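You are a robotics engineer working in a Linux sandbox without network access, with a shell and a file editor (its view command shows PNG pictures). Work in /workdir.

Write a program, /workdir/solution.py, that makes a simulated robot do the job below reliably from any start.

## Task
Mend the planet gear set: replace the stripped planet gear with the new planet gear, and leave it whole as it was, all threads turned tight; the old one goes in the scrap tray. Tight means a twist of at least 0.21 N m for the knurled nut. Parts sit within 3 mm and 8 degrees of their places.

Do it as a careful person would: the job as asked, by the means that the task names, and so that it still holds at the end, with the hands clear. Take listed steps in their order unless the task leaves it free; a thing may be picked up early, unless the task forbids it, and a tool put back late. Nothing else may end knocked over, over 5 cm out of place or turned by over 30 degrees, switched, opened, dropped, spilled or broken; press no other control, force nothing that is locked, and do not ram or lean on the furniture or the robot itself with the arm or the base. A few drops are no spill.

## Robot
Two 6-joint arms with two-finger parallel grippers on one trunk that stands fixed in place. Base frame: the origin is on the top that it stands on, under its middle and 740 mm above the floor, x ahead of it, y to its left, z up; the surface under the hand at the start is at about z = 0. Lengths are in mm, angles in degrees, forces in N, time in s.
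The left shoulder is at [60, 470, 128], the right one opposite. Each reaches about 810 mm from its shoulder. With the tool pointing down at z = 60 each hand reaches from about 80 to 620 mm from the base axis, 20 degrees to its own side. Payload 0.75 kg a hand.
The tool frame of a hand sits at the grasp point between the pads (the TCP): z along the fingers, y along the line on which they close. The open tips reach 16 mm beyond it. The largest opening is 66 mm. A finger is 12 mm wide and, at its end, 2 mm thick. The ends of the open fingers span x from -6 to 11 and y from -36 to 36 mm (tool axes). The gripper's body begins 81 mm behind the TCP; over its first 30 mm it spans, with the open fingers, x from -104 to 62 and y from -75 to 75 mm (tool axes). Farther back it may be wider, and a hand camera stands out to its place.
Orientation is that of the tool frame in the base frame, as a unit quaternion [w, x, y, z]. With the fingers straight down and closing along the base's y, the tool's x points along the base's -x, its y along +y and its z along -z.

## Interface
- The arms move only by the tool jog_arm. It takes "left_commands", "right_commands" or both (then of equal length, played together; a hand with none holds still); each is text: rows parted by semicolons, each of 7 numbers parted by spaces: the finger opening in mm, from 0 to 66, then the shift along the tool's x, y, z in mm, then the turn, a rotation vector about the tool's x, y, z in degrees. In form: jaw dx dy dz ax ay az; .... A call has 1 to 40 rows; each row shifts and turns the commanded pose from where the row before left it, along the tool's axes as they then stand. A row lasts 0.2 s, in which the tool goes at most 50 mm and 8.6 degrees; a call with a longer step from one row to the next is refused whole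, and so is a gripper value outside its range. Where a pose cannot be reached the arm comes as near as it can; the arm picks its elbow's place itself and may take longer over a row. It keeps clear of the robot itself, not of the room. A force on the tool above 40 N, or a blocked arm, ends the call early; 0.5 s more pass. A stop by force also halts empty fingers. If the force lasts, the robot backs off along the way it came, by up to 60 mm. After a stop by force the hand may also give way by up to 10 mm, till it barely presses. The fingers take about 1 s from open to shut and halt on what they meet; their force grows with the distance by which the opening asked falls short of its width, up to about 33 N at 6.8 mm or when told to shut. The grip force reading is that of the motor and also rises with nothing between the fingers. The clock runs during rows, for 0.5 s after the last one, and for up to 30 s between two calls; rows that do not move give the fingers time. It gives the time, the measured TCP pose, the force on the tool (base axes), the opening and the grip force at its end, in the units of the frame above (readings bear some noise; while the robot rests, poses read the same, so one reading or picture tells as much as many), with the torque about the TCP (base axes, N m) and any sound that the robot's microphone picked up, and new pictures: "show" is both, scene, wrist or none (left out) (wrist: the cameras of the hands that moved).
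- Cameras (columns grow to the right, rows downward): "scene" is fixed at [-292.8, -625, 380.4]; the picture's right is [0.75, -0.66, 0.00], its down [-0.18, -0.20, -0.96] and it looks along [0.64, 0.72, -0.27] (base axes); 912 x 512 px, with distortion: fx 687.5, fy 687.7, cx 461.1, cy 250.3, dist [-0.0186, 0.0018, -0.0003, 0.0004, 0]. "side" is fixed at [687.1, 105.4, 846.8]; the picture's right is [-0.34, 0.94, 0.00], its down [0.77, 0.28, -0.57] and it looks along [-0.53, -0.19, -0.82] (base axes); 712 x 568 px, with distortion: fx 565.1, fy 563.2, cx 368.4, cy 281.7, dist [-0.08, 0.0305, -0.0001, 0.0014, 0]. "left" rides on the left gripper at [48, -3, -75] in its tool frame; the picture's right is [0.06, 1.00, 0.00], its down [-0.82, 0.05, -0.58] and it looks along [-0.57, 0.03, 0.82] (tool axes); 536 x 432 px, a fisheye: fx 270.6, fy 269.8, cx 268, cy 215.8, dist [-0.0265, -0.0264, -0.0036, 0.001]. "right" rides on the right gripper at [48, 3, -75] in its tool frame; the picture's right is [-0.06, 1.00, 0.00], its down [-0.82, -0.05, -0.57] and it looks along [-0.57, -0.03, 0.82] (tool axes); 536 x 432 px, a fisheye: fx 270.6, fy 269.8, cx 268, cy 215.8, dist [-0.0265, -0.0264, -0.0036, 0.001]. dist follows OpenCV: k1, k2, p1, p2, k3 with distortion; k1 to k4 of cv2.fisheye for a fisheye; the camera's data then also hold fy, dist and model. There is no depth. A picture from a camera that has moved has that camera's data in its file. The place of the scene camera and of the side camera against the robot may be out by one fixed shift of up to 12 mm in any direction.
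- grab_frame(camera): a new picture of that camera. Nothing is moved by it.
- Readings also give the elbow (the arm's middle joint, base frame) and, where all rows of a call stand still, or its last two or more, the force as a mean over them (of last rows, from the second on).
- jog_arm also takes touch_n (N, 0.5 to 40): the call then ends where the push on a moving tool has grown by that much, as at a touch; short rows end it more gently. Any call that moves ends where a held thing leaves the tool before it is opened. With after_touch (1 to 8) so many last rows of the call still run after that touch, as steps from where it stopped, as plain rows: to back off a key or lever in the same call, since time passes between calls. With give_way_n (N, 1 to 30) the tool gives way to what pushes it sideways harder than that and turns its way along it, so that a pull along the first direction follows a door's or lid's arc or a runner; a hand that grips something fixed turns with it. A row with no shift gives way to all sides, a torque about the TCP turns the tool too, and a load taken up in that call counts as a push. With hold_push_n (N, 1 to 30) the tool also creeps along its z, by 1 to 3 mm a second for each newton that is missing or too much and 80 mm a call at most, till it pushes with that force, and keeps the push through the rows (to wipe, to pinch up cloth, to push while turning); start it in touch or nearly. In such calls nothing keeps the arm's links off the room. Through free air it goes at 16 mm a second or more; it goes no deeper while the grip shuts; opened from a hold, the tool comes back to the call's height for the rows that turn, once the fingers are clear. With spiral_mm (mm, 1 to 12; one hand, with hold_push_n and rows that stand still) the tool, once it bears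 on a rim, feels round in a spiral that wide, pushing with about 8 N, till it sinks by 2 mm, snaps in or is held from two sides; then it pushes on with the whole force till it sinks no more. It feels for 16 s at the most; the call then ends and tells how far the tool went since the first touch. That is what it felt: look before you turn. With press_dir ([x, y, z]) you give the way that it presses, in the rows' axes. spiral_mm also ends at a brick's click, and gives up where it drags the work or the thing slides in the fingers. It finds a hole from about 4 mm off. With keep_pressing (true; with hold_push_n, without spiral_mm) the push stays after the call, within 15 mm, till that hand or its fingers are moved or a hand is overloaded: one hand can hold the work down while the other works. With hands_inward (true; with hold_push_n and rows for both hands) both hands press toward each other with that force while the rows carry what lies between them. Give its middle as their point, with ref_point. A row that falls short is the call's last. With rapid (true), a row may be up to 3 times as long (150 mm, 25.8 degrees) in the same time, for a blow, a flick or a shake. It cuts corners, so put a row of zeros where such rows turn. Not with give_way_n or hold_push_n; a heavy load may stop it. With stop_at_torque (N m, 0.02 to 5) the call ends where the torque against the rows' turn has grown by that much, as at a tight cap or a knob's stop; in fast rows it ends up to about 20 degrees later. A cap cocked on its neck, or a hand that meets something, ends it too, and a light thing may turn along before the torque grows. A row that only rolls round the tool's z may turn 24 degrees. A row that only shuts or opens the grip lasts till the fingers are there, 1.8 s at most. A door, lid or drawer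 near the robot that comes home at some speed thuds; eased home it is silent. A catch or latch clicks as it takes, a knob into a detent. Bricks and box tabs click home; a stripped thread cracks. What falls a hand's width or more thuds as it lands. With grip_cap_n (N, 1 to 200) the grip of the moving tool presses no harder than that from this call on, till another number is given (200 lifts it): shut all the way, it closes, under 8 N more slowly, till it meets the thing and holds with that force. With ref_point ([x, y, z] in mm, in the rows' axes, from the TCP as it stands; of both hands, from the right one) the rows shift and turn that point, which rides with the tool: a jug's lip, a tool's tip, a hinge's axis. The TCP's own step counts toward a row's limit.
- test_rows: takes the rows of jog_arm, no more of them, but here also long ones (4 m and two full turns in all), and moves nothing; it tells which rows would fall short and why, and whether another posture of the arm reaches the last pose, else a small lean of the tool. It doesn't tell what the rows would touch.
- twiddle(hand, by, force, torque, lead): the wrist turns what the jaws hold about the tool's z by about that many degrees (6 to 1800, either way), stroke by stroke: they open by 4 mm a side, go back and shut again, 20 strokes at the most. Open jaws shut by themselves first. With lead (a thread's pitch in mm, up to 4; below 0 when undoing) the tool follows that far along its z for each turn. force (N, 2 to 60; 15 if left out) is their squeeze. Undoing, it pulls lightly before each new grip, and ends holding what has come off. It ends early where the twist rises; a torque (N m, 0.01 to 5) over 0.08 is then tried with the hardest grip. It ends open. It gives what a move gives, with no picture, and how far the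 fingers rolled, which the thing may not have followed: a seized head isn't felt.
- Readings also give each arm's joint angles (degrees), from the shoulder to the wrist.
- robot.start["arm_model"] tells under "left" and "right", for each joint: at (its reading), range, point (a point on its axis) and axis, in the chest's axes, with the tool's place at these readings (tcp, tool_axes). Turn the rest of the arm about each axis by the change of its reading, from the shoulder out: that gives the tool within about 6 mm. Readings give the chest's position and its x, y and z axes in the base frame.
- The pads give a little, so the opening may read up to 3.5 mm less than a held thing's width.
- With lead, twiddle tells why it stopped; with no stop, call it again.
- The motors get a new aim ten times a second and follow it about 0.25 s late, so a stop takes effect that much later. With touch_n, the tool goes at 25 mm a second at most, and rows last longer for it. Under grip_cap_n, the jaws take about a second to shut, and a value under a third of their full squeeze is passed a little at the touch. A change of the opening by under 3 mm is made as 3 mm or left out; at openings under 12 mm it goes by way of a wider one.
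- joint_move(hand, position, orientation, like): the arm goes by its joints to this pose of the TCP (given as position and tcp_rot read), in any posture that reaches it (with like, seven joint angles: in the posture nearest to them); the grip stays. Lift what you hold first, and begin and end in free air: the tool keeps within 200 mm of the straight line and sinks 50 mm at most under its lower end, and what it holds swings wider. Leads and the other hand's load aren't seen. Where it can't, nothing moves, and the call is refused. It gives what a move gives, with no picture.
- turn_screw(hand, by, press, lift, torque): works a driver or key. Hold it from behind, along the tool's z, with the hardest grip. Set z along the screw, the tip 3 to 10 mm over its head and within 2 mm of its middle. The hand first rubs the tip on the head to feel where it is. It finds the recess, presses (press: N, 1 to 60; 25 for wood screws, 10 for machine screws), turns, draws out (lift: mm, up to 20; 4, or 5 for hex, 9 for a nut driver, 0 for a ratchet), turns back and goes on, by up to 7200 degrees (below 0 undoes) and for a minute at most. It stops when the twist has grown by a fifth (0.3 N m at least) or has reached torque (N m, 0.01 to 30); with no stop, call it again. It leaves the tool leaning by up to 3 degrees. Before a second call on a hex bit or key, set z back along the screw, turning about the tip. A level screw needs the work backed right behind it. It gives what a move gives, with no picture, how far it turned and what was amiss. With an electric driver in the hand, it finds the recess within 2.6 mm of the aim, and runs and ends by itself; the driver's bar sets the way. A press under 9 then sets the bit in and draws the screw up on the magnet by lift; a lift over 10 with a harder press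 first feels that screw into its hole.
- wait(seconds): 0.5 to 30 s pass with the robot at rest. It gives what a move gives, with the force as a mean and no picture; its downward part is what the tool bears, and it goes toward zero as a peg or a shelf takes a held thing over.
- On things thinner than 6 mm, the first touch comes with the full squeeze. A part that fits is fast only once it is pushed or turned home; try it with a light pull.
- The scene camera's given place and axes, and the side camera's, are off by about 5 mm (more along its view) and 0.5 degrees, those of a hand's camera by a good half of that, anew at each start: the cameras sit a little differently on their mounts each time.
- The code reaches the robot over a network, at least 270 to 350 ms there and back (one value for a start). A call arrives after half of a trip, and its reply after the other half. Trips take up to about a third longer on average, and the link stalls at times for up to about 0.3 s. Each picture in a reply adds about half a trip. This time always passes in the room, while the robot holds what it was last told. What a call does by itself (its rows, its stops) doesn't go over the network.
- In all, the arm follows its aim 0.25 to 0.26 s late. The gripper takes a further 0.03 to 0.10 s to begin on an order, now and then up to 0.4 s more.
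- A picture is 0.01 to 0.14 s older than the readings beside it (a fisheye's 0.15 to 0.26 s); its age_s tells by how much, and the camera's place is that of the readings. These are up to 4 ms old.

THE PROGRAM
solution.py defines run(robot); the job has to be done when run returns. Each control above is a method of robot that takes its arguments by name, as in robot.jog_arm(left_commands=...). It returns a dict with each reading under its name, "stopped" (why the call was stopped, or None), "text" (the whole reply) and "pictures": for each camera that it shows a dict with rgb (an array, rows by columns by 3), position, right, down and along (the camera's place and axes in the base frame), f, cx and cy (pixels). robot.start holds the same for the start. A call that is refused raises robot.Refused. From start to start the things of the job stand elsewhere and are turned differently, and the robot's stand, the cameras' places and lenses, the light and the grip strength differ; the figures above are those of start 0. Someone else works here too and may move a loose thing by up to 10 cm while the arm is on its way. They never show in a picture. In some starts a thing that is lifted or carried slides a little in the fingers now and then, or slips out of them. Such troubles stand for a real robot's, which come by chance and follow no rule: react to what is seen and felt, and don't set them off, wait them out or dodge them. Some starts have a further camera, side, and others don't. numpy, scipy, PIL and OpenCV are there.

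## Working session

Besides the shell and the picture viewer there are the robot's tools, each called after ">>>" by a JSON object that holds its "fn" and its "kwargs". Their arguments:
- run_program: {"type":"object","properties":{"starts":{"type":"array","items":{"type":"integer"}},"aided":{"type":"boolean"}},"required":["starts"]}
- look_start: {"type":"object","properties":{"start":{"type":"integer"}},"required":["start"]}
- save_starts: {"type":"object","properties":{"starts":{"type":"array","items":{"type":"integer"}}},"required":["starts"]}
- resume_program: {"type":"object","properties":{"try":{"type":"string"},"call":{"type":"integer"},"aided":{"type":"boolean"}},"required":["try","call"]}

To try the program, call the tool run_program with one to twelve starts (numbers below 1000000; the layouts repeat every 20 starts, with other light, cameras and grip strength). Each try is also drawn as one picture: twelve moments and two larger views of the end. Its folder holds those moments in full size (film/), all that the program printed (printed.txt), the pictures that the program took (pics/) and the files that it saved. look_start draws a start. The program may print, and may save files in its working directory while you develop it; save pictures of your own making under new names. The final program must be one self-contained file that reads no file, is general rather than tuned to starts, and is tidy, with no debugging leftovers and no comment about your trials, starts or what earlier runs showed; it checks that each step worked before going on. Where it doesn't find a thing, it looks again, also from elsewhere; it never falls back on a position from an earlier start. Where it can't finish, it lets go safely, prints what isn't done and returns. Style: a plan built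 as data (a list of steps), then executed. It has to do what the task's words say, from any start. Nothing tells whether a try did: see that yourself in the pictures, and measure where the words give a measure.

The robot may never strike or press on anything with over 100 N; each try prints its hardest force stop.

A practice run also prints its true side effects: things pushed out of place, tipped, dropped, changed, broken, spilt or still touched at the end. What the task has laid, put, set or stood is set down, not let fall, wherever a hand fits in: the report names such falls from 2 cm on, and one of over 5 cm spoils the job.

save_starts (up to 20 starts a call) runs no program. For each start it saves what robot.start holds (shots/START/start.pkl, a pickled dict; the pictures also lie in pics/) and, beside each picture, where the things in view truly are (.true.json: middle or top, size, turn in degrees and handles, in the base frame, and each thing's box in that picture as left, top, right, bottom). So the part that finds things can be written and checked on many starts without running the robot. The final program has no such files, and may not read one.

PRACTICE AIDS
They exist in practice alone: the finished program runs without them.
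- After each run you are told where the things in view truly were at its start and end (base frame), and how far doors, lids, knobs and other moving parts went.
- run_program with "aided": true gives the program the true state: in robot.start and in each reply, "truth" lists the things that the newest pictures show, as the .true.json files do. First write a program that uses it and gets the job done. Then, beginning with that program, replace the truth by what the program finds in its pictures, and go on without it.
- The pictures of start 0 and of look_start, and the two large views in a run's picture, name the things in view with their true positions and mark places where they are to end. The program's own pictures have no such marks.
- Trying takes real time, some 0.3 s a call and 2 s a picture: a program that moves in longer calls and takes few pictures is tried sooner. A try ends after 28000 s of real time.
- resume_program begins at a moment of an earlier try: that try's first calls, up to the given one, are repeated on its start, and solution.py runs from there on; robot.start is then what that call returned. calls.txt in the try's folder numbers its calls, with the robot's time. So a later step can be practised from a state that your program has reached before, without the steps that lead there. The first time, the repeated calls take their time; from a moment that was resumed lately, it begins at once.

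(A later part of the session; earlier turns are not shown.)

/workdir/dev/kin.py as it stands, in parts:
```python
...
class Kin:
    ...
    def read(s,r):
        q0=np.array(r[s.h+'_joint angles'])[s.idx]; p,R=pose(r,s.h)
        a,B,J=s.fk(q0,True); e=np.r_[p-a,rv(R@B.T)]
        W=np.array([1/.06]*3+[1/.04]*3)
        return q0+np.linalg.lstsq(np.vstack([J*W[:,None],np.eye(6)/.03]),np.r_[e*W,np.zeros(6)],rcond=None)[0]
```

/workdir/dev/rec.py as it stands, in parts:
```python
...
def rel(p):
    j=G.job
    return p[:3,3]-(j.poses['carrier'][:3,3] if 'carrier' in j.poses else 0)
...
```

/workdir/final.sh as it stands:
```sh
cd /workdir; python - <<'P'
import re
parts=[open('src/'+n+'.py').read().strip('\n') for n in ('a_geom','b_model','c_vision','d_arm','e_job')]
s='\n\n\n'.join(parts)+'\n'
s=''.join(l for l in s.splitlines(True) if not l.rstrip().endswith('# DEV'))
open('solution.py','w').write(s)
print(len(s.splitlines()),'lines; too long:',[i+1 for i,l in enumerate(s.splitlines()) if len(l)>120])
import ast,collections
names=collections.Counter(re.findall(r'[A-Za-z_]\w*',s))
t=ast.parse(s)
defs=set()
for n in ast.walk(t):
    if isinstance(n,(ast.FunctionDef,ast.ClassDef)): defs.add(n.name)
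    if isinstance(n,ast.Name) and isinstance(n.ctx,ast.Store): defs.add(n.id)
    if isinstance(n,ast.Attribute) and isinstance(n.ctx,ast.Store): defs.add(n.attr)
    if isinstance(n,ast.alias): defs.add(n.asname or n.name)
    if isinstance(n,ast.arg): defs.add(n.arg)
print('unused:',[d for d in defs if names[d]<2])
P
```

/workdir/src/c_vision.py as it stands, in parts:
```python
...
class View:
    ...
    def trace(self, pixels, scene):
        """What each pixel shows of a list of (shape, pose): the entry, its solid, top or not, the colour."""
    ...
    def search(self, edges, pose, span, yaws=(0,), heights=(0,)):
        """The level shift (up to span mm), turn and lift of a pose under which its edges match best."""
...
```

>>> {"fn": "run_program", "kwargs": {"starts": [211,212,213,214,215,216,217,218,219,220,221,224], "aided": true}}

```text
start 211: the program ran to its end; ended at 764 s after 352 calls; force stops 0; side effects: none; picture: runs/038_start211/film.png
truly, at the start (base frame, mm): planet gear middle [184.0, 20.0, 53.0], turned -90.0 degrees; planet gear middle [133.0, 49.0, 53.0], turned -90.0 degrees; planet gear middle [248.0, -127.0, 7.0], turned -76.0 degrees; gear retainer middle [158.0, 20.0, 67.0], turned -90.0 degrees; brass collar middle [150.0, 20.0, 78.0], turned -90.0 degrees; knurled nut middle [150.0, 20.0, 89.0], turned -90.0 degrees; stripped planet gear middle [133.0, -9.0, 53.0], turned -90.0 degrees; scrap scrap tray top [130.0, 250.0, 4.0], turned -90.0 degrees; leaflet middle [398.0, -100.0, 133.0], turned -92.0 degrees; planet carrier middle [150.0, 20.0, 55.0], turned -90.0 degrees; scrap tray middle [130.0, 250.0, 18.0], turned -90.0 degrees
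truly, at the end (base frame, mm): planet gear middle [184.0, 19.0, 53.0], turned -91.0 degrees; planet gear middle [134.0, 49.0, 53.0], turned -91.0 degrees; planet gear middle [133.0, -9.0, 53.0], turned -107.0 degrees; gear retainer middle [159.0, 20.0, 67.0], turned -92.0 degrees; brass collar middle [150.0, 20.0, 78.0], turned -125.0 degrees; knurled nut middle [150.0, 20.0, 89.0], turned 96.0 degrees; stripped planet gear middle [133.0, 250.0, 11.0], turned -150.0 degrees; scrap scrap tray top [130.0, 250.0, 4.0], turned -90.0 degrees; scrap tray middle [130.0, 250.0, 18.0], turned -90.0 degrees; leaflet middle [398.0, -100.0, 133.0], turned -92.0 degrees; planet carrier middle [150.0, 20.0, 55.0], turned -91.0 degrees
The gear set is mended.

start 212: the program ran to its end; ended at 721 s after 363 calls; force stops 0; side effects: none; picture: runs/038_start212/film.png
truly, at the start (base frame, mm): planet gear middle [284.0, -130.0, 53.0], turned -90.0 degrees; planet gear middle [233.0, -101.0, 53.0], turned -90.0 degrees; planet gear middle [377.0, -55.0, 7.0], turned -69.0 degrees; gear retainer middle [258.0, -130.0, 67.0], turned -90.0 degrees; brass collar middle [250.0, -130.0, 78.0], turned -90.0 degrees; knurled nut middle [250.0, -130.0, 89.0], turned -90.0 degrees; stripped planet gear middle [233.0, -159.0, 53.0], turned -90.0 degrees; scrap scrap tray top [230.0, 100.0, 4.0], turned -90.0 degrees; scrap tray middle [230.0, 100.0, 18.0], turned -90.0 degrees; planet carrier middle [250.0, -130.0, 55.0], turned -90.0 degrees; leaflet middle [554.0, -80.0, 133.0], turned -83.0 degrees
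truly, at the end (base frame, mm): planet gear middle [284.0, -131.0, 53.0], turned -91.0 degrees; planet gear middle [234.0, -100.0, 53.0], turned -91.0 degrees; planet gear middle [233.0, -159.0, 53.0], turned -84.0 degrees; gear retainer middle [258.0, -130.0, 67.0], turned -92.0 degrees; brass collar middle [250.0, -130.0, 78.0], turned -92.0 degrees; knurled nut middle [250.0, -130.0, 89.0], turned 69.0 degrees; stripped planet gear middle [229.0, 96.0, 11.0], turned -13.0 degrees; scrap scrap tray top [230.0, 100.0, 4.0], turned -90.0 degrees; planet carrier middle [250.0, -130.0, 55.0], turned -91.0 degrees; scrap tray middle [230.0, 100.0, 18.0], turned -90.0 degrees; leaflet middle [554.0, -80.0, 133.0], turned -83.0 degrees
The gear set is mended.

start 213: the program ran to its end; ended at 714 s after 344 calls; force stops 0; side effects: none; picture: runs/038_start213/film.png
truly, at the start (base frame, mm): planet gear middle [234.0, -30.0, 53.0], turned -90.0 degrees; planet gear middle [183.0, -1.0, 53.0], turned -90.0 degrees; planet gear middle [266.0, -191.0, 7.0], turned -92.0 degrees; gear retainer middle [208.0, -30.0, 67.0], turned -90.0 degrees; brass collar middle [200.0, -30.0, 78.0], turned -90.0 degrees; knurled nut middle [200.0, -30.0, 89.0], turned -90.0 degrees; stripped planet gear middle [183.0, -59.0, 53.0], turned -90.0 degrees; scrap scrap tray top [180.0, 200.0, 4.0], turned -90.0 degrees; leaflet middle [467.0, -111.0, 133.0], turned -86.0 degrees; planet carrier middle [200.0, -30.0, 55.0], turned -90.0 degrees; scrap tray middle [180.0, 200.0, 18.0], turned -90.0 degrees
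truly, at the end (base frame, mm): planet gear middle [234.0, -31.0, 53.0], turned -91.0 degrees; planet gear middle [183.0, -1.0, 53.0], turned -91.0 degrees; planet gear middle [183.0, -59.0, 53.0], turned -41.0 degrees; gear retainer middle [208.0, -31.0, 67.0], turned -92.0 degrees; brass collar middle [200.0, -30.0, 78.0], turned -78.0 degrees; knurled nut middle [200.0, -30.0, 89.0], turned 74.0 degrees; stripped planet gear middle [180.0, 199.0, 11.0], turned -149.0 degrees; scrap scrap tray top [180.0, 200.0, 4.0], turned -90.0 degrees; scrap tray middle [180.0, 200.0, 18.0], turned -90.0 degrees; planet carrier middle [200.0, -30.0, 55.0], turned -91.0 degrees; leaflet middle [467.0, -111.0, 133.0], turned -86.0 degrees
The gear set is mended.

start 214: the program ran to its end; ended at 694 s after 342 calls; force stops 0; side effects: none; picture: runs/038_start214/film.png
truly, at the start (base frame, mm): planet gear middle [334.0, 20.0, 53.0], turned -90.0 degrees; planet gear middle [283.0, 49.0, 53.0], turned -90.0 degrees; planet gear middle [241.0, -248.0, 7.0], turned -58.0 degrees; gear retainer middle [309.0, 20.0, 67.0], turned -90.0 degrees; brass collar middle [300.0, 20.0, 78.0], turned -90.0 degrees; knurled nut middle [300.0, 20.0, 89.0], turned -90.0 degrees; stripped planet gear middle [283.0, -10.0, 53.0], turned -90.0 degrees; scrap scrap tray top [280.0, 250.0, 4.0], turned -90.0 degrees; scrap tray middle [280.0, 250.0, 18.0], turned -90.0 degrees; planet carrier middle [300.0, 20.0, 55.0], turned -90.0 degrees; leaflet middle [548.0, 7.0, 133.0], turned -89.0 degrees
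truly, at the end (base frame, mm): planet gear middle [334.0, 19.0, 53.0], turned -91.0 degrees; planet gear middle [284.0, 50.0, 53.0], turned -91.0 degrees; planet gear middle [282.0, -9.0, 53.0], turned -59.0 degrees; gear retainer middle [308.0, 19.0, 67.0], turned -92.0 degrees; brass collar middle [300.0, 20.0, 78.0], turned -167.0 degrees; knurled nut middle [300.0, 20.0, 89.0], turned 128.0 degrees; stripped planet gear middle [282.0, 247.0, 11.0], turned 180.0 degrees; scrap scrap tray top [280.0, 250.0, 4.0], turned -90.0 degrees; scrap tray middle [280.0, 250.0, 18.0], turned -90.0 degrees; planet carrier middle [300.0, 20.0, 55.0], turned -91.0 degrees
The gear set is mended.

start 215: the program ran to its end; ended at 728 s after 364 calls; force stops 0; side effects: none; picture: runs/038_start215/film.png
truly, at the start (base frame, mm): planet gear middle [184.0, -30.0, 53.0], turned -90.0 degrees; planet gear middle [133.0, -1.0, 53.0], turned -90.0 degrees; planet gear middle [122.0, -190.0, 7.0], turned 145.0 degrees; gear retainer middle [158.0, -30.0, 67.0], turned -90.0 degrees; brass collar middle [150.0, -30.0, 78.0], turned -90.0 degrees; knurled nut middle [150.0, -30.0, 89.0], turned -90.0 degrees; stripped planet gear middle [133.0, -59.0, 53.0], turned -90.0 degrees; scrap scrap tray top [130.0, 200.0, 4.0], turned -90.0 degrees; leaflet middle [424.0, -91.0, 133.0], turned -103.0 degrees; planet carrier middle [150.0, -30.0, 55.0], turned -90.0 degrees; scrap tray middle [130.0, 200.0, 18.0], turned -90.0 degrees
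truly, at the end (base frame, mm): planet gear middle [184.0, -31.0, 53.0], turned -91.0 degrees; planet gear middle [134.0, 0.0, 53.0], turned -91.0 degrees; planet gear middle [133.0, -59.0, 53.0], turned 159.0 degrees; gear retainer middle [159.0, -30.0, 67.0], turned -92.0 degrees; brass collar middle [150.0, -30.0, 78.0], turned -76.0 degrees; knurled nut middle [150.0, -30.0, 89.0], turned 54.0 degrees; stripped planet gear middle [132.0, 199.0, 11.0], turned 164.0 degrees; scrap scrap tray top [130.0, 200.0, 4.0], turned -90.0 degrees; scrap tray middle [130.0, 200.0, 18.0], turned -90.0 degrees; leaflet middle [424.0, -91.0, 133.0], turned -103.0 degrees; planet carrier middle [150.0, -30.0, 55.0], turned -91.0 degrees
The gear set is mended.

start 216: the program ran to its end; ended at 786 s after 370 calls; force stops 0; side effects: none; picture: runs/038_start216/film.png
truly, at the start (base frame, mm): planet gear middle [234.0, 20.0, 53.0], turned -90.0 degrees; planet gear middle [183.0, 49.0, 53.0], turned -90.0 degrees; planet gear middle [227.0, 129.0, 7.0], turned 64.0 degrees; gear retainer middle [208.0, 20.0, 67.0], turned -90.0 degrees; brass collar middle [200.0, 20.0, 78.0], turned -90.0 degrees; knurled nut middle [200.0, 20.0, 89.0], turned -90.0 degrees; stripped planet gear middle [183.0, -9.0, 53.0], turned -90.0 degrees; scrap scrap tray top [180.0, 250.0, 4.0], turned -90.0 degrees; scrap tray middle [180.0, 250.0, 18.0], turned -90.0 degrees; planet carrier middle [200.0, 20.0, 55.0], turned -90.0 degrees; leaflet middle [451.0, -34.0, 133.0], turned -90.0 degrees
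truly, at the end (base frame, mm): planet gear middle [234.0, 19.0, 53.0], turned -91.0 degrees; planet gear middle [183.0, 49.0, 53.0], turned -91.0 degrees; planet gear middle [182.0, -9.0, 53.0], turned -163.0 degrees; gear retainer middle [209.0, 20.0, 67.0], turned -92.0 degrees; brass collar middle [200.0, 20.0, 78.0], turned -95.0 degrees; knurled nut middle [200.0, 20.0, 89.0], turned 102.0 degrees; stripped planet gear middle [183.0, 248.0, 11.0], turned -149.0 degrees; scrap scrap tray top [180.0, 250.0, 4.0], turned -90.0 degrees; scrap tray middle [180.0, 250.0, 18.0], turned -90.0 degrees; planet carrier middle [200.0, 20.0, 55.0], turned -91.0 degrees; leaflet middle [451.0, -34.0, 133.0], turned -90.0 degrees
The gear set is mended.

start 217: the program ran to its end; ended at 741 s after 377 calls; force stops 0; side effects: none; picture: runs/038_start217/film.png
truly, at the start (base frame, mm): planet gear middle [334.0, 20.0, 53.0], turned -90.0 degrees; planet gear middle [283.0, 49.0, 53.0], turned -90.0 degrees; planet gear middle [122.0, -219.0, 7.0], turned 176.0 degrees; gear retainer middle [309.0, 20.0, 67.0], turned -90.0 degrees; brass collar middle [300.0, 20.0, 78.0], turned -90.0 degrees; knurled nut middle [300.0, 20.0, 89.0], turned -90.0 degrees; stripped planet gear middle [283.0, -10.0, 53.0], turned -90.0 degrees; scrap scrap tray top [280.0, 250.0, 4.0], turned -90.0 degrees; planet carrier middle [300.0, 20.0, 55.0], turned -90.0 degrees; scrap tray middle [280.0, 250.0, 18.0], turned -90.0 degrees; leaflet middle [540.0, 34.0, 133.0], turned -109.0 degrees
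truly, at the end (base frame, mm): planet gear middle [334.0, 19.0, 53.0], turned -91.0 degrees; planet gear middle [284.0, 49.0, 53.0], turned -91.0 degrees; planet gear middle [282.0, -9.0, 53.0], turned -171.0 degrees; gear retainer middle [308.0, 20.0, 67.0], turned -92.0 degrees; brass collar middle [300.0, 20.0, 78.0], turned -80.0 degrees; knurled nut middle [300.0, 20.0, 89.0], turned 130.0 degrees; stripped planet gear middle [283.0, 249.0, 11.0], turned -179.0 degrees; scrap scrap tray top [280.0, 250.0, 4.0], turned -90.0 degrees; scrap tray middle [280.0, 250.0, 18.0], turned -90.0 degrees; planet carrier middle [300.0, 20.0, 55.0], turned -91.0 degrees; leaflet middle [540.0, 34.0, 133.0], turned -109.0 degrees
The gear set is mended.

start 218: the program ran to its end; ended at 708 s after 341 calls; force stops 0; side effects: none; picture: runs/038_start218/film.png
truly, at the start (base frame, mm): planet gear middle [184.0, 20.0, 53.0], turned -90.0 degrees; planet gear middle [133.0, 49.0, 53.0], turned -90.0 degrees; planet gear middle [134.0, -115.0, 7.0], turned -95.0 degrees; gear retainer middle [159.0, 20.0, 67.0], turned -90.0 degrees; brass collar middle [150.0, 20.0, 78.0], turned -90.0 degrees; knurled nut middle [150.0, 20.0, 89.0], turned -90.0 degrees; stripped planet gear middle [133.0, -9.0, 53.0], turned -90.0 degrees; scrap scrap tray top [130.0, 250.0, 4.0], turned -90.0 degrees; leaflet middle [410.0, 44.0, 133.0], turned -94.0 degrees; planet carrier middle [150.0, 20.0, 55.0], turned -90.0 degrees; scrap tray middle [130.0, 250.0, 18.0], turned -90.0 degrees
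truly, at the end (base frame, mm): planet gear middle [184.0, 19.0, 53.0], turned -91.0 degrees; planet gear middle [134.0, 50.0, 53.0], turned -91.0 degrees; planet gear middle [132.0, -9.0, 53.0], turned -81.0 degrees; gear retainer middle [158.0, 20.0, 67.0], turned -92.0 degrees; brass collar middle [150.0, 20.0, 78.0], turned -171.0 degrees; knurled nut middle [150.0, 20.0, 89.0], turned -125.0 degrees; stripped planet gear middle [133.0, 248.0, 11.0], turned -149.0 degrees; scrap scrap tray top [130.0, 250.0, 4.0], turned -90.0 degrees; scrap tray middle [130.0, 250.0, 18.0], turned -90.0 degrees; leaflet middle [410.0, 44.0, 133.0], turned -94.0 degrees; planet carrier middle [150.0, 20.0, 55.0], turned -91.0 degrees
The gear set is mended.

start 219: the program ran to its end; ended at 728 s after 351 calls; force stops 0; side effects: none; picture: runs/038_start219/film.png
truly, at the start (base frame, mm): planet gear middle [184.0, -80.0, 53.0], turned -90.0 degrees; planet gear middle [133.0, -51.0, 53.0], turned -90.0 degrees; planet gear middle [277.0, -253.0, 7.0], turned 21.0 degrees; gear retainer middle [158.0, -80.0, 67.0], turned -90.0 degrees; brass collar middle [150.0, -80.0, 78.0], turned -90.0 degrees; knurled nut middle [150.0, -80.0, 89.0], turned -90.0 degrees; stripped planet gear middle [133.0, -109.0, 53.0], turned -90.0 degrees; scrap scrap tray top [130.0, 150.0, 4.0], turned -90.0 degrees; leaflet middle [443.0, -140.0, 133.0], turned -85.0 degrees; planet carrier middle [150.0, -80.0, 55.0], turned -90.0 degrees
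truly, at the end (base frame, mm): planet gear middle [184.0, -81.0, 53.0], turned -91.0 degrees; planet gear middle [134.0, -50.0, 53.0], turned -91.0 degrees; planet gear middle [133.0, -109.0, 53.0], turned 66.0 degrees; gear retainer middle [159.0, -80.0, 67.0], turned -92.0 degrees; brass collar middle [150.0, -80.0, 78.0], turned -77.0 degrees; knurled nut middle [150.0, -80.0, 89.0], turned 57.0 degrees; stripped planet gear middle [131.0, 149.0, 11.0], turned -61.0 degrees; scrap scrap tray top [130.0, 150.0, 4.0], turned -90.0 degrees; scrap tray middle [130.0, 150.0, 18.0], turned -90.0 degrees; leaflet middle [443.0, -140.0, 133.0], turned -85.0 degrees; planet carrier middle [150.0, -80.0, 55.0], turned -91.0 degrees
The gear set is mended.

start 220: the program ran to its end; ended at 735 s after 362 calls; force stops 0; side effects: none; picture: runs/038_start220/film.png
truly, at the start (base frame, mm): planet gear middle [334.0, -80.0, 53.0], turned -90.0 degrees; planet gear middle [283.0, -51.0, 53.0], turned -90.0 degrees; planet gear middle [134.0, -170.0, 7.0], turned 123.0 degrees; gear retainer middle [308.0, -80.0, 67.0], turned -90.0 degrees; brass collar middle [300.0, -80.0, 78.0], turned -90.0 degrees; knurled nut middle [300.0, -80.0, 89.0], turned -90.0 degrees; stripped planet gear middle [283.0, -110.0, 53.0], turned -90.0 degrees; scrap scrap tray top [280.0, 150.0, 4.0], turned -90.0 degrees; planet carrier middle [300.0, -80.0, 55.0], turned -90.0 degrees; scrap tray middle [280.0, 150.0, 18.0], turned -90.0 degrees; leaflet middle [590.0, 0.0, 133.0], turned -82.0 degrees
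truly, at the end (base frame, mm): planet gear middle [334.0, -81.0, 53.0], turned -91.0 degrees; planet gear middle [284.0, -51.0, 53.0], turned -91.0 degrees; planet gear middle [283.0, -109.0, 53.0], turned 153.0 degrees; gear retainer middle [309.0, -80.0, 67.0], turned -92.0 degrees; brass collar middle [300.0, -80.0, 78.0], turned -92.0 degrees; knurled nut middle [300.0, -80.0, 89.0], turned 56.0 degrees; stripped planet gear middle [281.0, 148.0, 11.0], turned -46.0 degrees; scrap scrap tray top [280.0, 150.0, 4.0], turned -90.0 degrees; scrap tray middle [280.0, 150.0, 18.0], turned -90.0 degrees; planet carrier middle [300.0, -80.0, 55.0], turned -91.0 degrees
The gear set is mended.

start 221: the program ran to its end; ended at 731 s after 376 calls; force stops 0; side effects: none; picture: runs/038_start221/film.png
truly, at the start (base frame, mm): planet gear middle [334.0, -80.0, 53.0], turned -90.0 degrees; planet gear middle [283.0, -51.0, 53.0], turned -90.0 degrees; planet gear middle [118.0, -125.0, 7.0], turned 105.0 degrees; gear retainer middle [308.0, -80.0, 67.0], turned -90.0 degrees; brass collar middle [300.0, -80.0, 78.0], turned -90.0 degrees; knurled nut middle [300.0, -80.0, 89.0], turned -90.0 degrees; stripped planet gear middle [283.0, -109.0, 53.0], turned -90.0 degrees; scrap scrap tray top [280.0, 150.0, 4.0], turned -90.0 degrees; leaflet middle [479.0, -208.0, 133.0], turned -92.0 degrees; planet carrier middle [300.0, -80.0, 55.0], turned -90.0 degrees; scrap tray middle [280.0, 150.0, 18.0], turned -90.0 degrees
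truly, at the end (base frame, mm): planet gear middle [334.0, -81.0, 53.0], turned -91.0 degrees; planet gear middle [283.0, -51.0, 53.0], turned -91.0 degrees; planet gear middle [283.0, -109.0, 53.0], turned 119.0 degrees; gear retainer middle [308.0, -80.0, 67.0], turned -92.0 degrees; brass collar middle [300.0, -80.0, 78.0], turned -87.0 degrees; knurled nut middle [300.0, -80.0, 89.0], turned 52.0 degrees; stripped planet gear middle [281.0, 148.0, 11.0], turned -45.0 degrees; scrap scrap tray top [280.0, 150.0, 4.0], turned -90.0 degrees; scrap tray middle [280.0, 150.0, 18.0], turned -90.0 degrees; leaflet middle [479.0, -208.0, 133.0], turned -92.0 degrees; planet carrier middle [300.0, -80.0, 55.0], turned -91.0 degrees
Trouble when trying to screw the nut on: stopped in row 8 (right hand): the held thing left the tool; the commanded pose is now the measured one
The gear set is mended.

start 224: the program ran to its end; ended at 721 s after 376 calls; force stops 0; side effects: none; picture: runs/038_start224/film.png
truly, at the start (base frame, mm): planet gear middle [384.0, -30.0, 53.0], turned -90.0 degrees; planet gear middle [333.0, -1.0, 53.0], turned -90.0 degrees; planet gear middle [356.0, -227.0, 7.0], turned 71.0 degrees; gear retainer middle [358.0, -30.0, 67.0], turned -90.0 degrees; brass collar middle [350.0, -30.0, 78.0], turned -90.0 degrees; knurled nut middle [350.0, -30.0, 89.0], turned -90.0 degrees; stripped planet gear middle [333.0, -60.0, 53.0], turned -90.0 degrees; scrap scrap tray top [330.0, 200.0, 4.0], turned -90.0 degrees; planet carrier middle [350.0, -30.0, 55.0], turned -90.0 degrees; scrap tray middle [330.0, 200.0, 18.0], turned -90.0 degrees; leaflet middle [586.0, -61.0, 133.0], turned -93.0 degrees
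truly, at the end (base frame, mm): planet gear middle [384.0, -31.0, 53.0], turned -91.0 degrees; planet gear middle [333.0, 0.0, 53.0], turned -91.0 degrees; planet gear middle [333.0, -59.0, 53.0], turned 127.0 degrees; gear retainer middle [359.0, -30.0, 67.0], turned -92.0 degrees; brass collar middle [350.0, -30.0, 78.0], turned -92.0 degrees; knurled nut middle [350.0, -30.0, 89.0], turned 70.0 degrees; stripped planet gear middle [332.0, 198.0, 11.0], turned -30.0 degrees; scrap scrap tray top [330.0, 200.0, 4.0], turned -90.0 degrees; scrap tray middle [330.0, 200.0, 18.0], turned -90.0 degrees; planet carrier middle [350.0, -30.0, 55.0], turned -91.0 degrees
The gear set is mended.
```

```bash
cd /workdir && cat > dev/near.py <<'E'
import glob,re,sys,numpy as np
for f in sorted(glob.glob(f'runs/{sys.argv[1]}_start*/trace.txt')):
    L=open(f).read().splitlines();F=[];rel=[];sup=[];sl=[];q=[];tight=False;free=[];ly=[]
    for i,l in enumerate(L):
        m=re.search(r' (push|move|roll|jaw) .*F\[([^\]]*)\]',l)
        if m: F.append((round(float(np.linalg.norm([float(x) for x in m[2].split()]))),l.split()[0],m[1]))
        if ' push ' in l and ' jaw ' in L[i+1]:
            m=re.search(r' f(\S+)$',l);rel.append(m[1] if m else '?')
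        m=re.search(r' load \[([^\]]*)\] \[[^\]]*\] (\S+) (\d+)',l)
        if m: sup.append(float(m[2]));sl.append(float(m[1].split()[2]))
        if '> tighten' in l: tight=True
        m=re.search(r' roll (\S+) (True|False) .* y(\S+) t.* q(\S+) T.* y(\S+)',l)
        if m and tight and m[1]=='-2': q.append(m[4]);ly.append(int(m[5]))
        if m and m[1]=='-290' and m[2]=='True': free.append(float(m[4]))
    print(f.split('/')[1][9:],'F',max(F),'rel',*rel,'sup',min(sup),'slid',min(sl),max(sl),'free q',np.median(free).round(2),'q',*q[-6:],'nut turned',ly[0]-ly[-1])
E
python dev/near.py 038; awk '/> tighten/{f=1} f' runs/038_start218/trace.txt | cut -c1-130 | head -20
```

```text
211 F (29, '178', 'push') rel 0 0 0 4 45 60 73 sup 0.5 slid -0.5 0.9 free q 0.05 q 0.26 0.28 0.32 0.32 0.35 0.39 nut turned 5
212 F (19, '92', 'push') rel 0 0 0 0 4 46 61 73 sup 0.55 slid -0.3 5.6 free q 0.03 q 0.13 0.32 0.41 0.36 0.35 nut turned 3
213 F (22, '175', 'push') rel 0 0 0 4 45 60 73 sup 0.61 slid -0.3 0.8 free q 0.06 q 0.18 0.25 0.31 0.34 0.39 0.36 nut turned 3
214 F (22, '217', 'move') rel 0 0 0 4 45 60 73 sup 0.69 slid -1.2 1.1 free q 0.04 q 0.35 0.28 0.31 0.27 0.24 0.31 nut turned 4
215 F (21, '191', 'push') rel 0 0 0 4 45 59 73 sup 0.62 slid -0.3 0.3 free q 0.05 q 0.13 0.23 0.32 0.33 0.36 0.39 nut turned 4
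216 F (27, '182', 'push') rel 0 0 0 4 45 60 73 sup 0.57 slid -1.4 0.9 free q 0.03 q 0.30 0.28 0.28 0.29 0.32 0.34 nut turned 5
217 F (21, '134', 'move') rel 0 0 0 4 45 61 0 73 sup 0.64 slid -0.4 1.0 free q 0.05 q 0.25 0.27 0.21 0.30 0.27 0.33 nut turned 4
218 F (32, '174', 'push') rel 0 0 0 4 45 60 73 sup 0.61 slid -1.2 0.7 free q 0.02 q 0.26 0.28 0.35 0.35 0.37 0.35 nut turned 5
219 F (22, '140', 'push') rel 0 0 0 0 4 45 60 73 sup 0.65 slid -0.2 2.9 free q 0.05 q 0.23 0.31 0.37 0.42 0.35 nut turned 4
220 F (16, '296', 'roll') rel 0 0 0 0 4 45 61 73 sup 0.59 slid -0.4 0.8 free q 0.04 q 0.21 0.27 0.32 0.34 0.37 0.38 nut turned 4
221 F (17, '176', 'move') rel 0 0 0 0 4 45 61 73 sup 0.69 slid -0.6 1.2 free q 0.04 q 0.31 0.28 0.33 0.28 0.31 0.31 nut turned 4
224 F (18, '298', 'move') rel 0 0 0 0 4 45 60 74 sup 0.7 slid -0.3 3.3 free q 0.04 q 0.28 0.24 0.30 0.35 0.31 0.37 nut turned 7
319 > tighten t=666
321  jaw 43 l[ 0.2 0.4 99.3] y-74 t0.9 o42.6 g0 F[ 0. 0. -1.] q0.02 T[ 0. 0. 89.] y-119 t0 f83
322  roll 14 True l[ 0.3 -0. 99.3] y-59 t1.0 o42.6 g0 F[-1. -1. -1.] q-0.01 T[ 0. 0. 89.] y-119 t0 f83
323  look [-0.5 0.1 0.1 -0.1 -0.2 -0. ] 0.89 473
323  onpin nut True [-0.1 -0. 0.9 0.3 -0.2 -0. ] 0.89 82 l0.99 T[ 0. 0. 89.] y-119 t0 f83
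324  move l[ 0.4 -0.7 97.6] y-60 t0.1 o42.6 g0 F[-2. 11. -2.] q-0.01 miss [ 0.4 -0.7 0.4] 
325  move l[ 0.2 0.4 97.8] y-59 t0.1 o42.6 g0 F[ 2. -12. -0.] q-0.02 miss [0.2 0.4 0.6] 
326  jaw 0 l[-0.8 1. 97.2] y-59 t0.0 o28.5 g33 F[ 1. -9. 0.] q-0.04 T[ 0. 0. 89.] y-118 t0 f83
328  roll -2 True l[-0.8 0.9 97.3] y-61 t0.0 o28.5 g33 F[ 1. -4. 2.] q0.16 T[ 0. 0. 89.] y-120 t0 f83
329  roll -2 True l[-0.7 0.9 97.3] y-62 t0.1 o28.5 g33 F[ 0. -2. -0.] q0.26 T[ 0. 0. 89.] y-121 t0 f83
330  roll -2 True l[-0.6 0.9 97.3] y-64 t0.1 o28.9 g32 F[ 1. -2. -0.] q0.23 T[ 0. 0. 89.] y-122 t0 f83
331  roll -2 True l[-0.6 1. 97.3] y-67 t0.1 o28.9 g33 F[ 1. -3. 0.] q0.25 T[ 0. 0. 89.] y-122 t0 f83
332  roll -2 True l[-0.6 1. 97.2] y-68 t0.1 o28.9 g33 F[-0. -2. 1.] q0.26 T[ 0. 0. 89.] y-123 t0 f83
333  roll -2 True l[-0.5 1. 97.2] y-70 t0.1 o28.5 g33 F[ 1. -7. 1.] q0.28 T[ 0. 0. 89.] y-123 t0 f83
334  roll -2 True l[-0.5 1. 97.2] y-72 t0.1 o28.5 g33 F[ 0. -4. 0.] q0.35 T[ 0. 0. 89.] y-124 t0 f83
335  roll -2 True l[-0.5 1. 97.2] y-74 t0.1 o28.5 g33 F[ 0. -3. 0.] q0.35 T[ 0. 0. 89.] y-124 t0 f83
336  roll -2 True l[-0.5 1. 97.2] y-76 t0.1 o28.5 g33 F[ 1. -3. 0.] q0.37 T[ 0. 0. 89.] y-125 t0 f83
337  roll -2 True l[-0.3 1. 97.2] y-78 t0.1 o28.5 g33 F[-0. -1. -1.] q0.35 T[ 0. 0. 89.] y-125 t0 f83
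339  jaw 42 l[-0.3 1. 97.2] y-78 t0.1 o42.6 g0 F[ 2. -1. -1.] q0.02 T[ 0. 0. 89.] y-125 t0 f83
340  move l[ -0.8 1.8 128.9] y-78 t0.2 o42.6 g0 F[-1. -0. -5.] q-0.02 miss [-0.5 0.8 -0.3] 
```

```bash
cd /workdir && python - <<'E'
import glob,re,numpy as np
R=[]
for f in sorted(glob.glob('runs/0[23]*_start*/trace.txt')):
    q=[];free=[];tight=False;ly=[];g=[]
    for l in open(f):
        if '> tighten' in l: tight=True
        m=re.search(r' roll (\S+) (True|False) .* g(\d+) .* q(\S+) T.* y(\S+)',l)
        if m and tight and m[1]=='-2': q.append(float(m[4]));g.append(int(m[3]))
        if m and m[1]=='-290' and m[2]=='True': free.append(float(m[4]))
    if len(q)>=3 and free:
        top=max(np.convolve(q,np.ones(3)/3,'valid'))
        R.append((round(top-np.median(free),3),round(top,3),np.median(free).round(3),len(q),f.split('/')[1]))
R.sort();print(len(R));[print(*r) for r in R[:6]+R[-2:]];print('free max',max(r[2] for r in R),'steps max',max(r[3] for r in R))
E
```

```text
80
0.247 0.297 0.05 9 022_start75
0.25 0.29 0.04 8 026_start119
0.25 0.3 0.05 9 038_start217
0.257 0.297 0.04 8 022_start60
0.26 0.3 0.04 8 031_start196
0.26 0.31 0.05 11 025_start86
0.373 0.393 0.02 6 024_start86
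0.377 0.407 0.03 6 022_start79
free max 0.07 steps max 15
```

```bash
cd /workdir && sh final.sh && grep -n -i "DEV\|truth\|pickle\|debug\|open(\|trial" solution.py; grep -n "#" solution.py | grep -v -- "-----" | cut -c1-140; cp solution.py bak/final_v3.py; python -c "import solution"
```

```text
1560 lines; too long: []
unused: []
114:# Rough colours: only the direction of the change from one surface to the next is used.
122:# Hues that the pixels are sorted into, as the logarithms of red and of blue over green.
126:# An upright cylinder (size: its radius) or block (size: half its length and width, and its turn).
127:# The rim of a faint one shows only in some lights.
133:TOOTH_RADII = (22.5, 21.0, 19.3)  # at the tip, halfway up and at the root
134:TRAY_RIM = (64.5, 79.5, 35.0)  # half its width, half its length, its height
261:# How a thing looks: its shape, the hues of its main face, and the turn after which it looks the same again.
275:# How a part is handled: the height of its seat, the top of the pin or stud that it slides on, its width in
276:# the fingers, how far over its foot the fingertips hold it, and how far along the tool's x its axis then lies.
282:THREAD_START = 92.3  # the height of the nut's foot where its thread takes hold
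284:# A finger's outline as the hand's camera sees it (tool axes, y from the pad outward).
287:# Cuts through a finger: z, from x, to x, thickness.
647:        self.aim = None  # the commanded pose, where known
648:        self.mount = None  # the camera's pose in the tool frame
649:        self.sighting = None  # the readings when the tool's true pose was last seen
846:MAST = 52.0  # the radius of the foot of the robot's mast
857:        self.red = np.zeros(self.bare.shape, np.float32)  # 1 where the tray was last seen, -1 where the bench was
914:SPARE = 14.0  # how much wider than a part the fingers open
915:HOVER = 32.0  # from how far above its grip a part is looked at
916:OVERVIEW = 220.0  # the height from which the bench is looked over
917:MAST_BERTH = 130.0  # how far the hand keeps from the robot's mast
918:SLIDE = 10.0  # how far a part may slide down in the fingers and still be held
919:SEATED = 3.3  # how far above its seat a seated part may seem to be
920:STROKE = 290.0  # the turn of one stroke on the nut
921:TIGHT = 0.29  # the twist to be read in N m: the 0.21 that is asked, the wrist's own friction and a margin
930:        self.arm = None  # the arm at work; the other one is parked
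932:        self.mounted = set()  # what is on the carrier
933:        self.missed = {}  # where the things that have gone missing last were
934:        self.load = None  # the part in the fingers
935:        self.first_hold = self.hold = None  # its pose in the tool frame when gripped, and as last seen
936:        self.retainer_grip = 60.0  # the hand's yaw against the retainer; kept, it goes back the way round it was
1213:            # A part on its rim gets a make-believe foot, such that it is set down aslant and tips onto its face.
```

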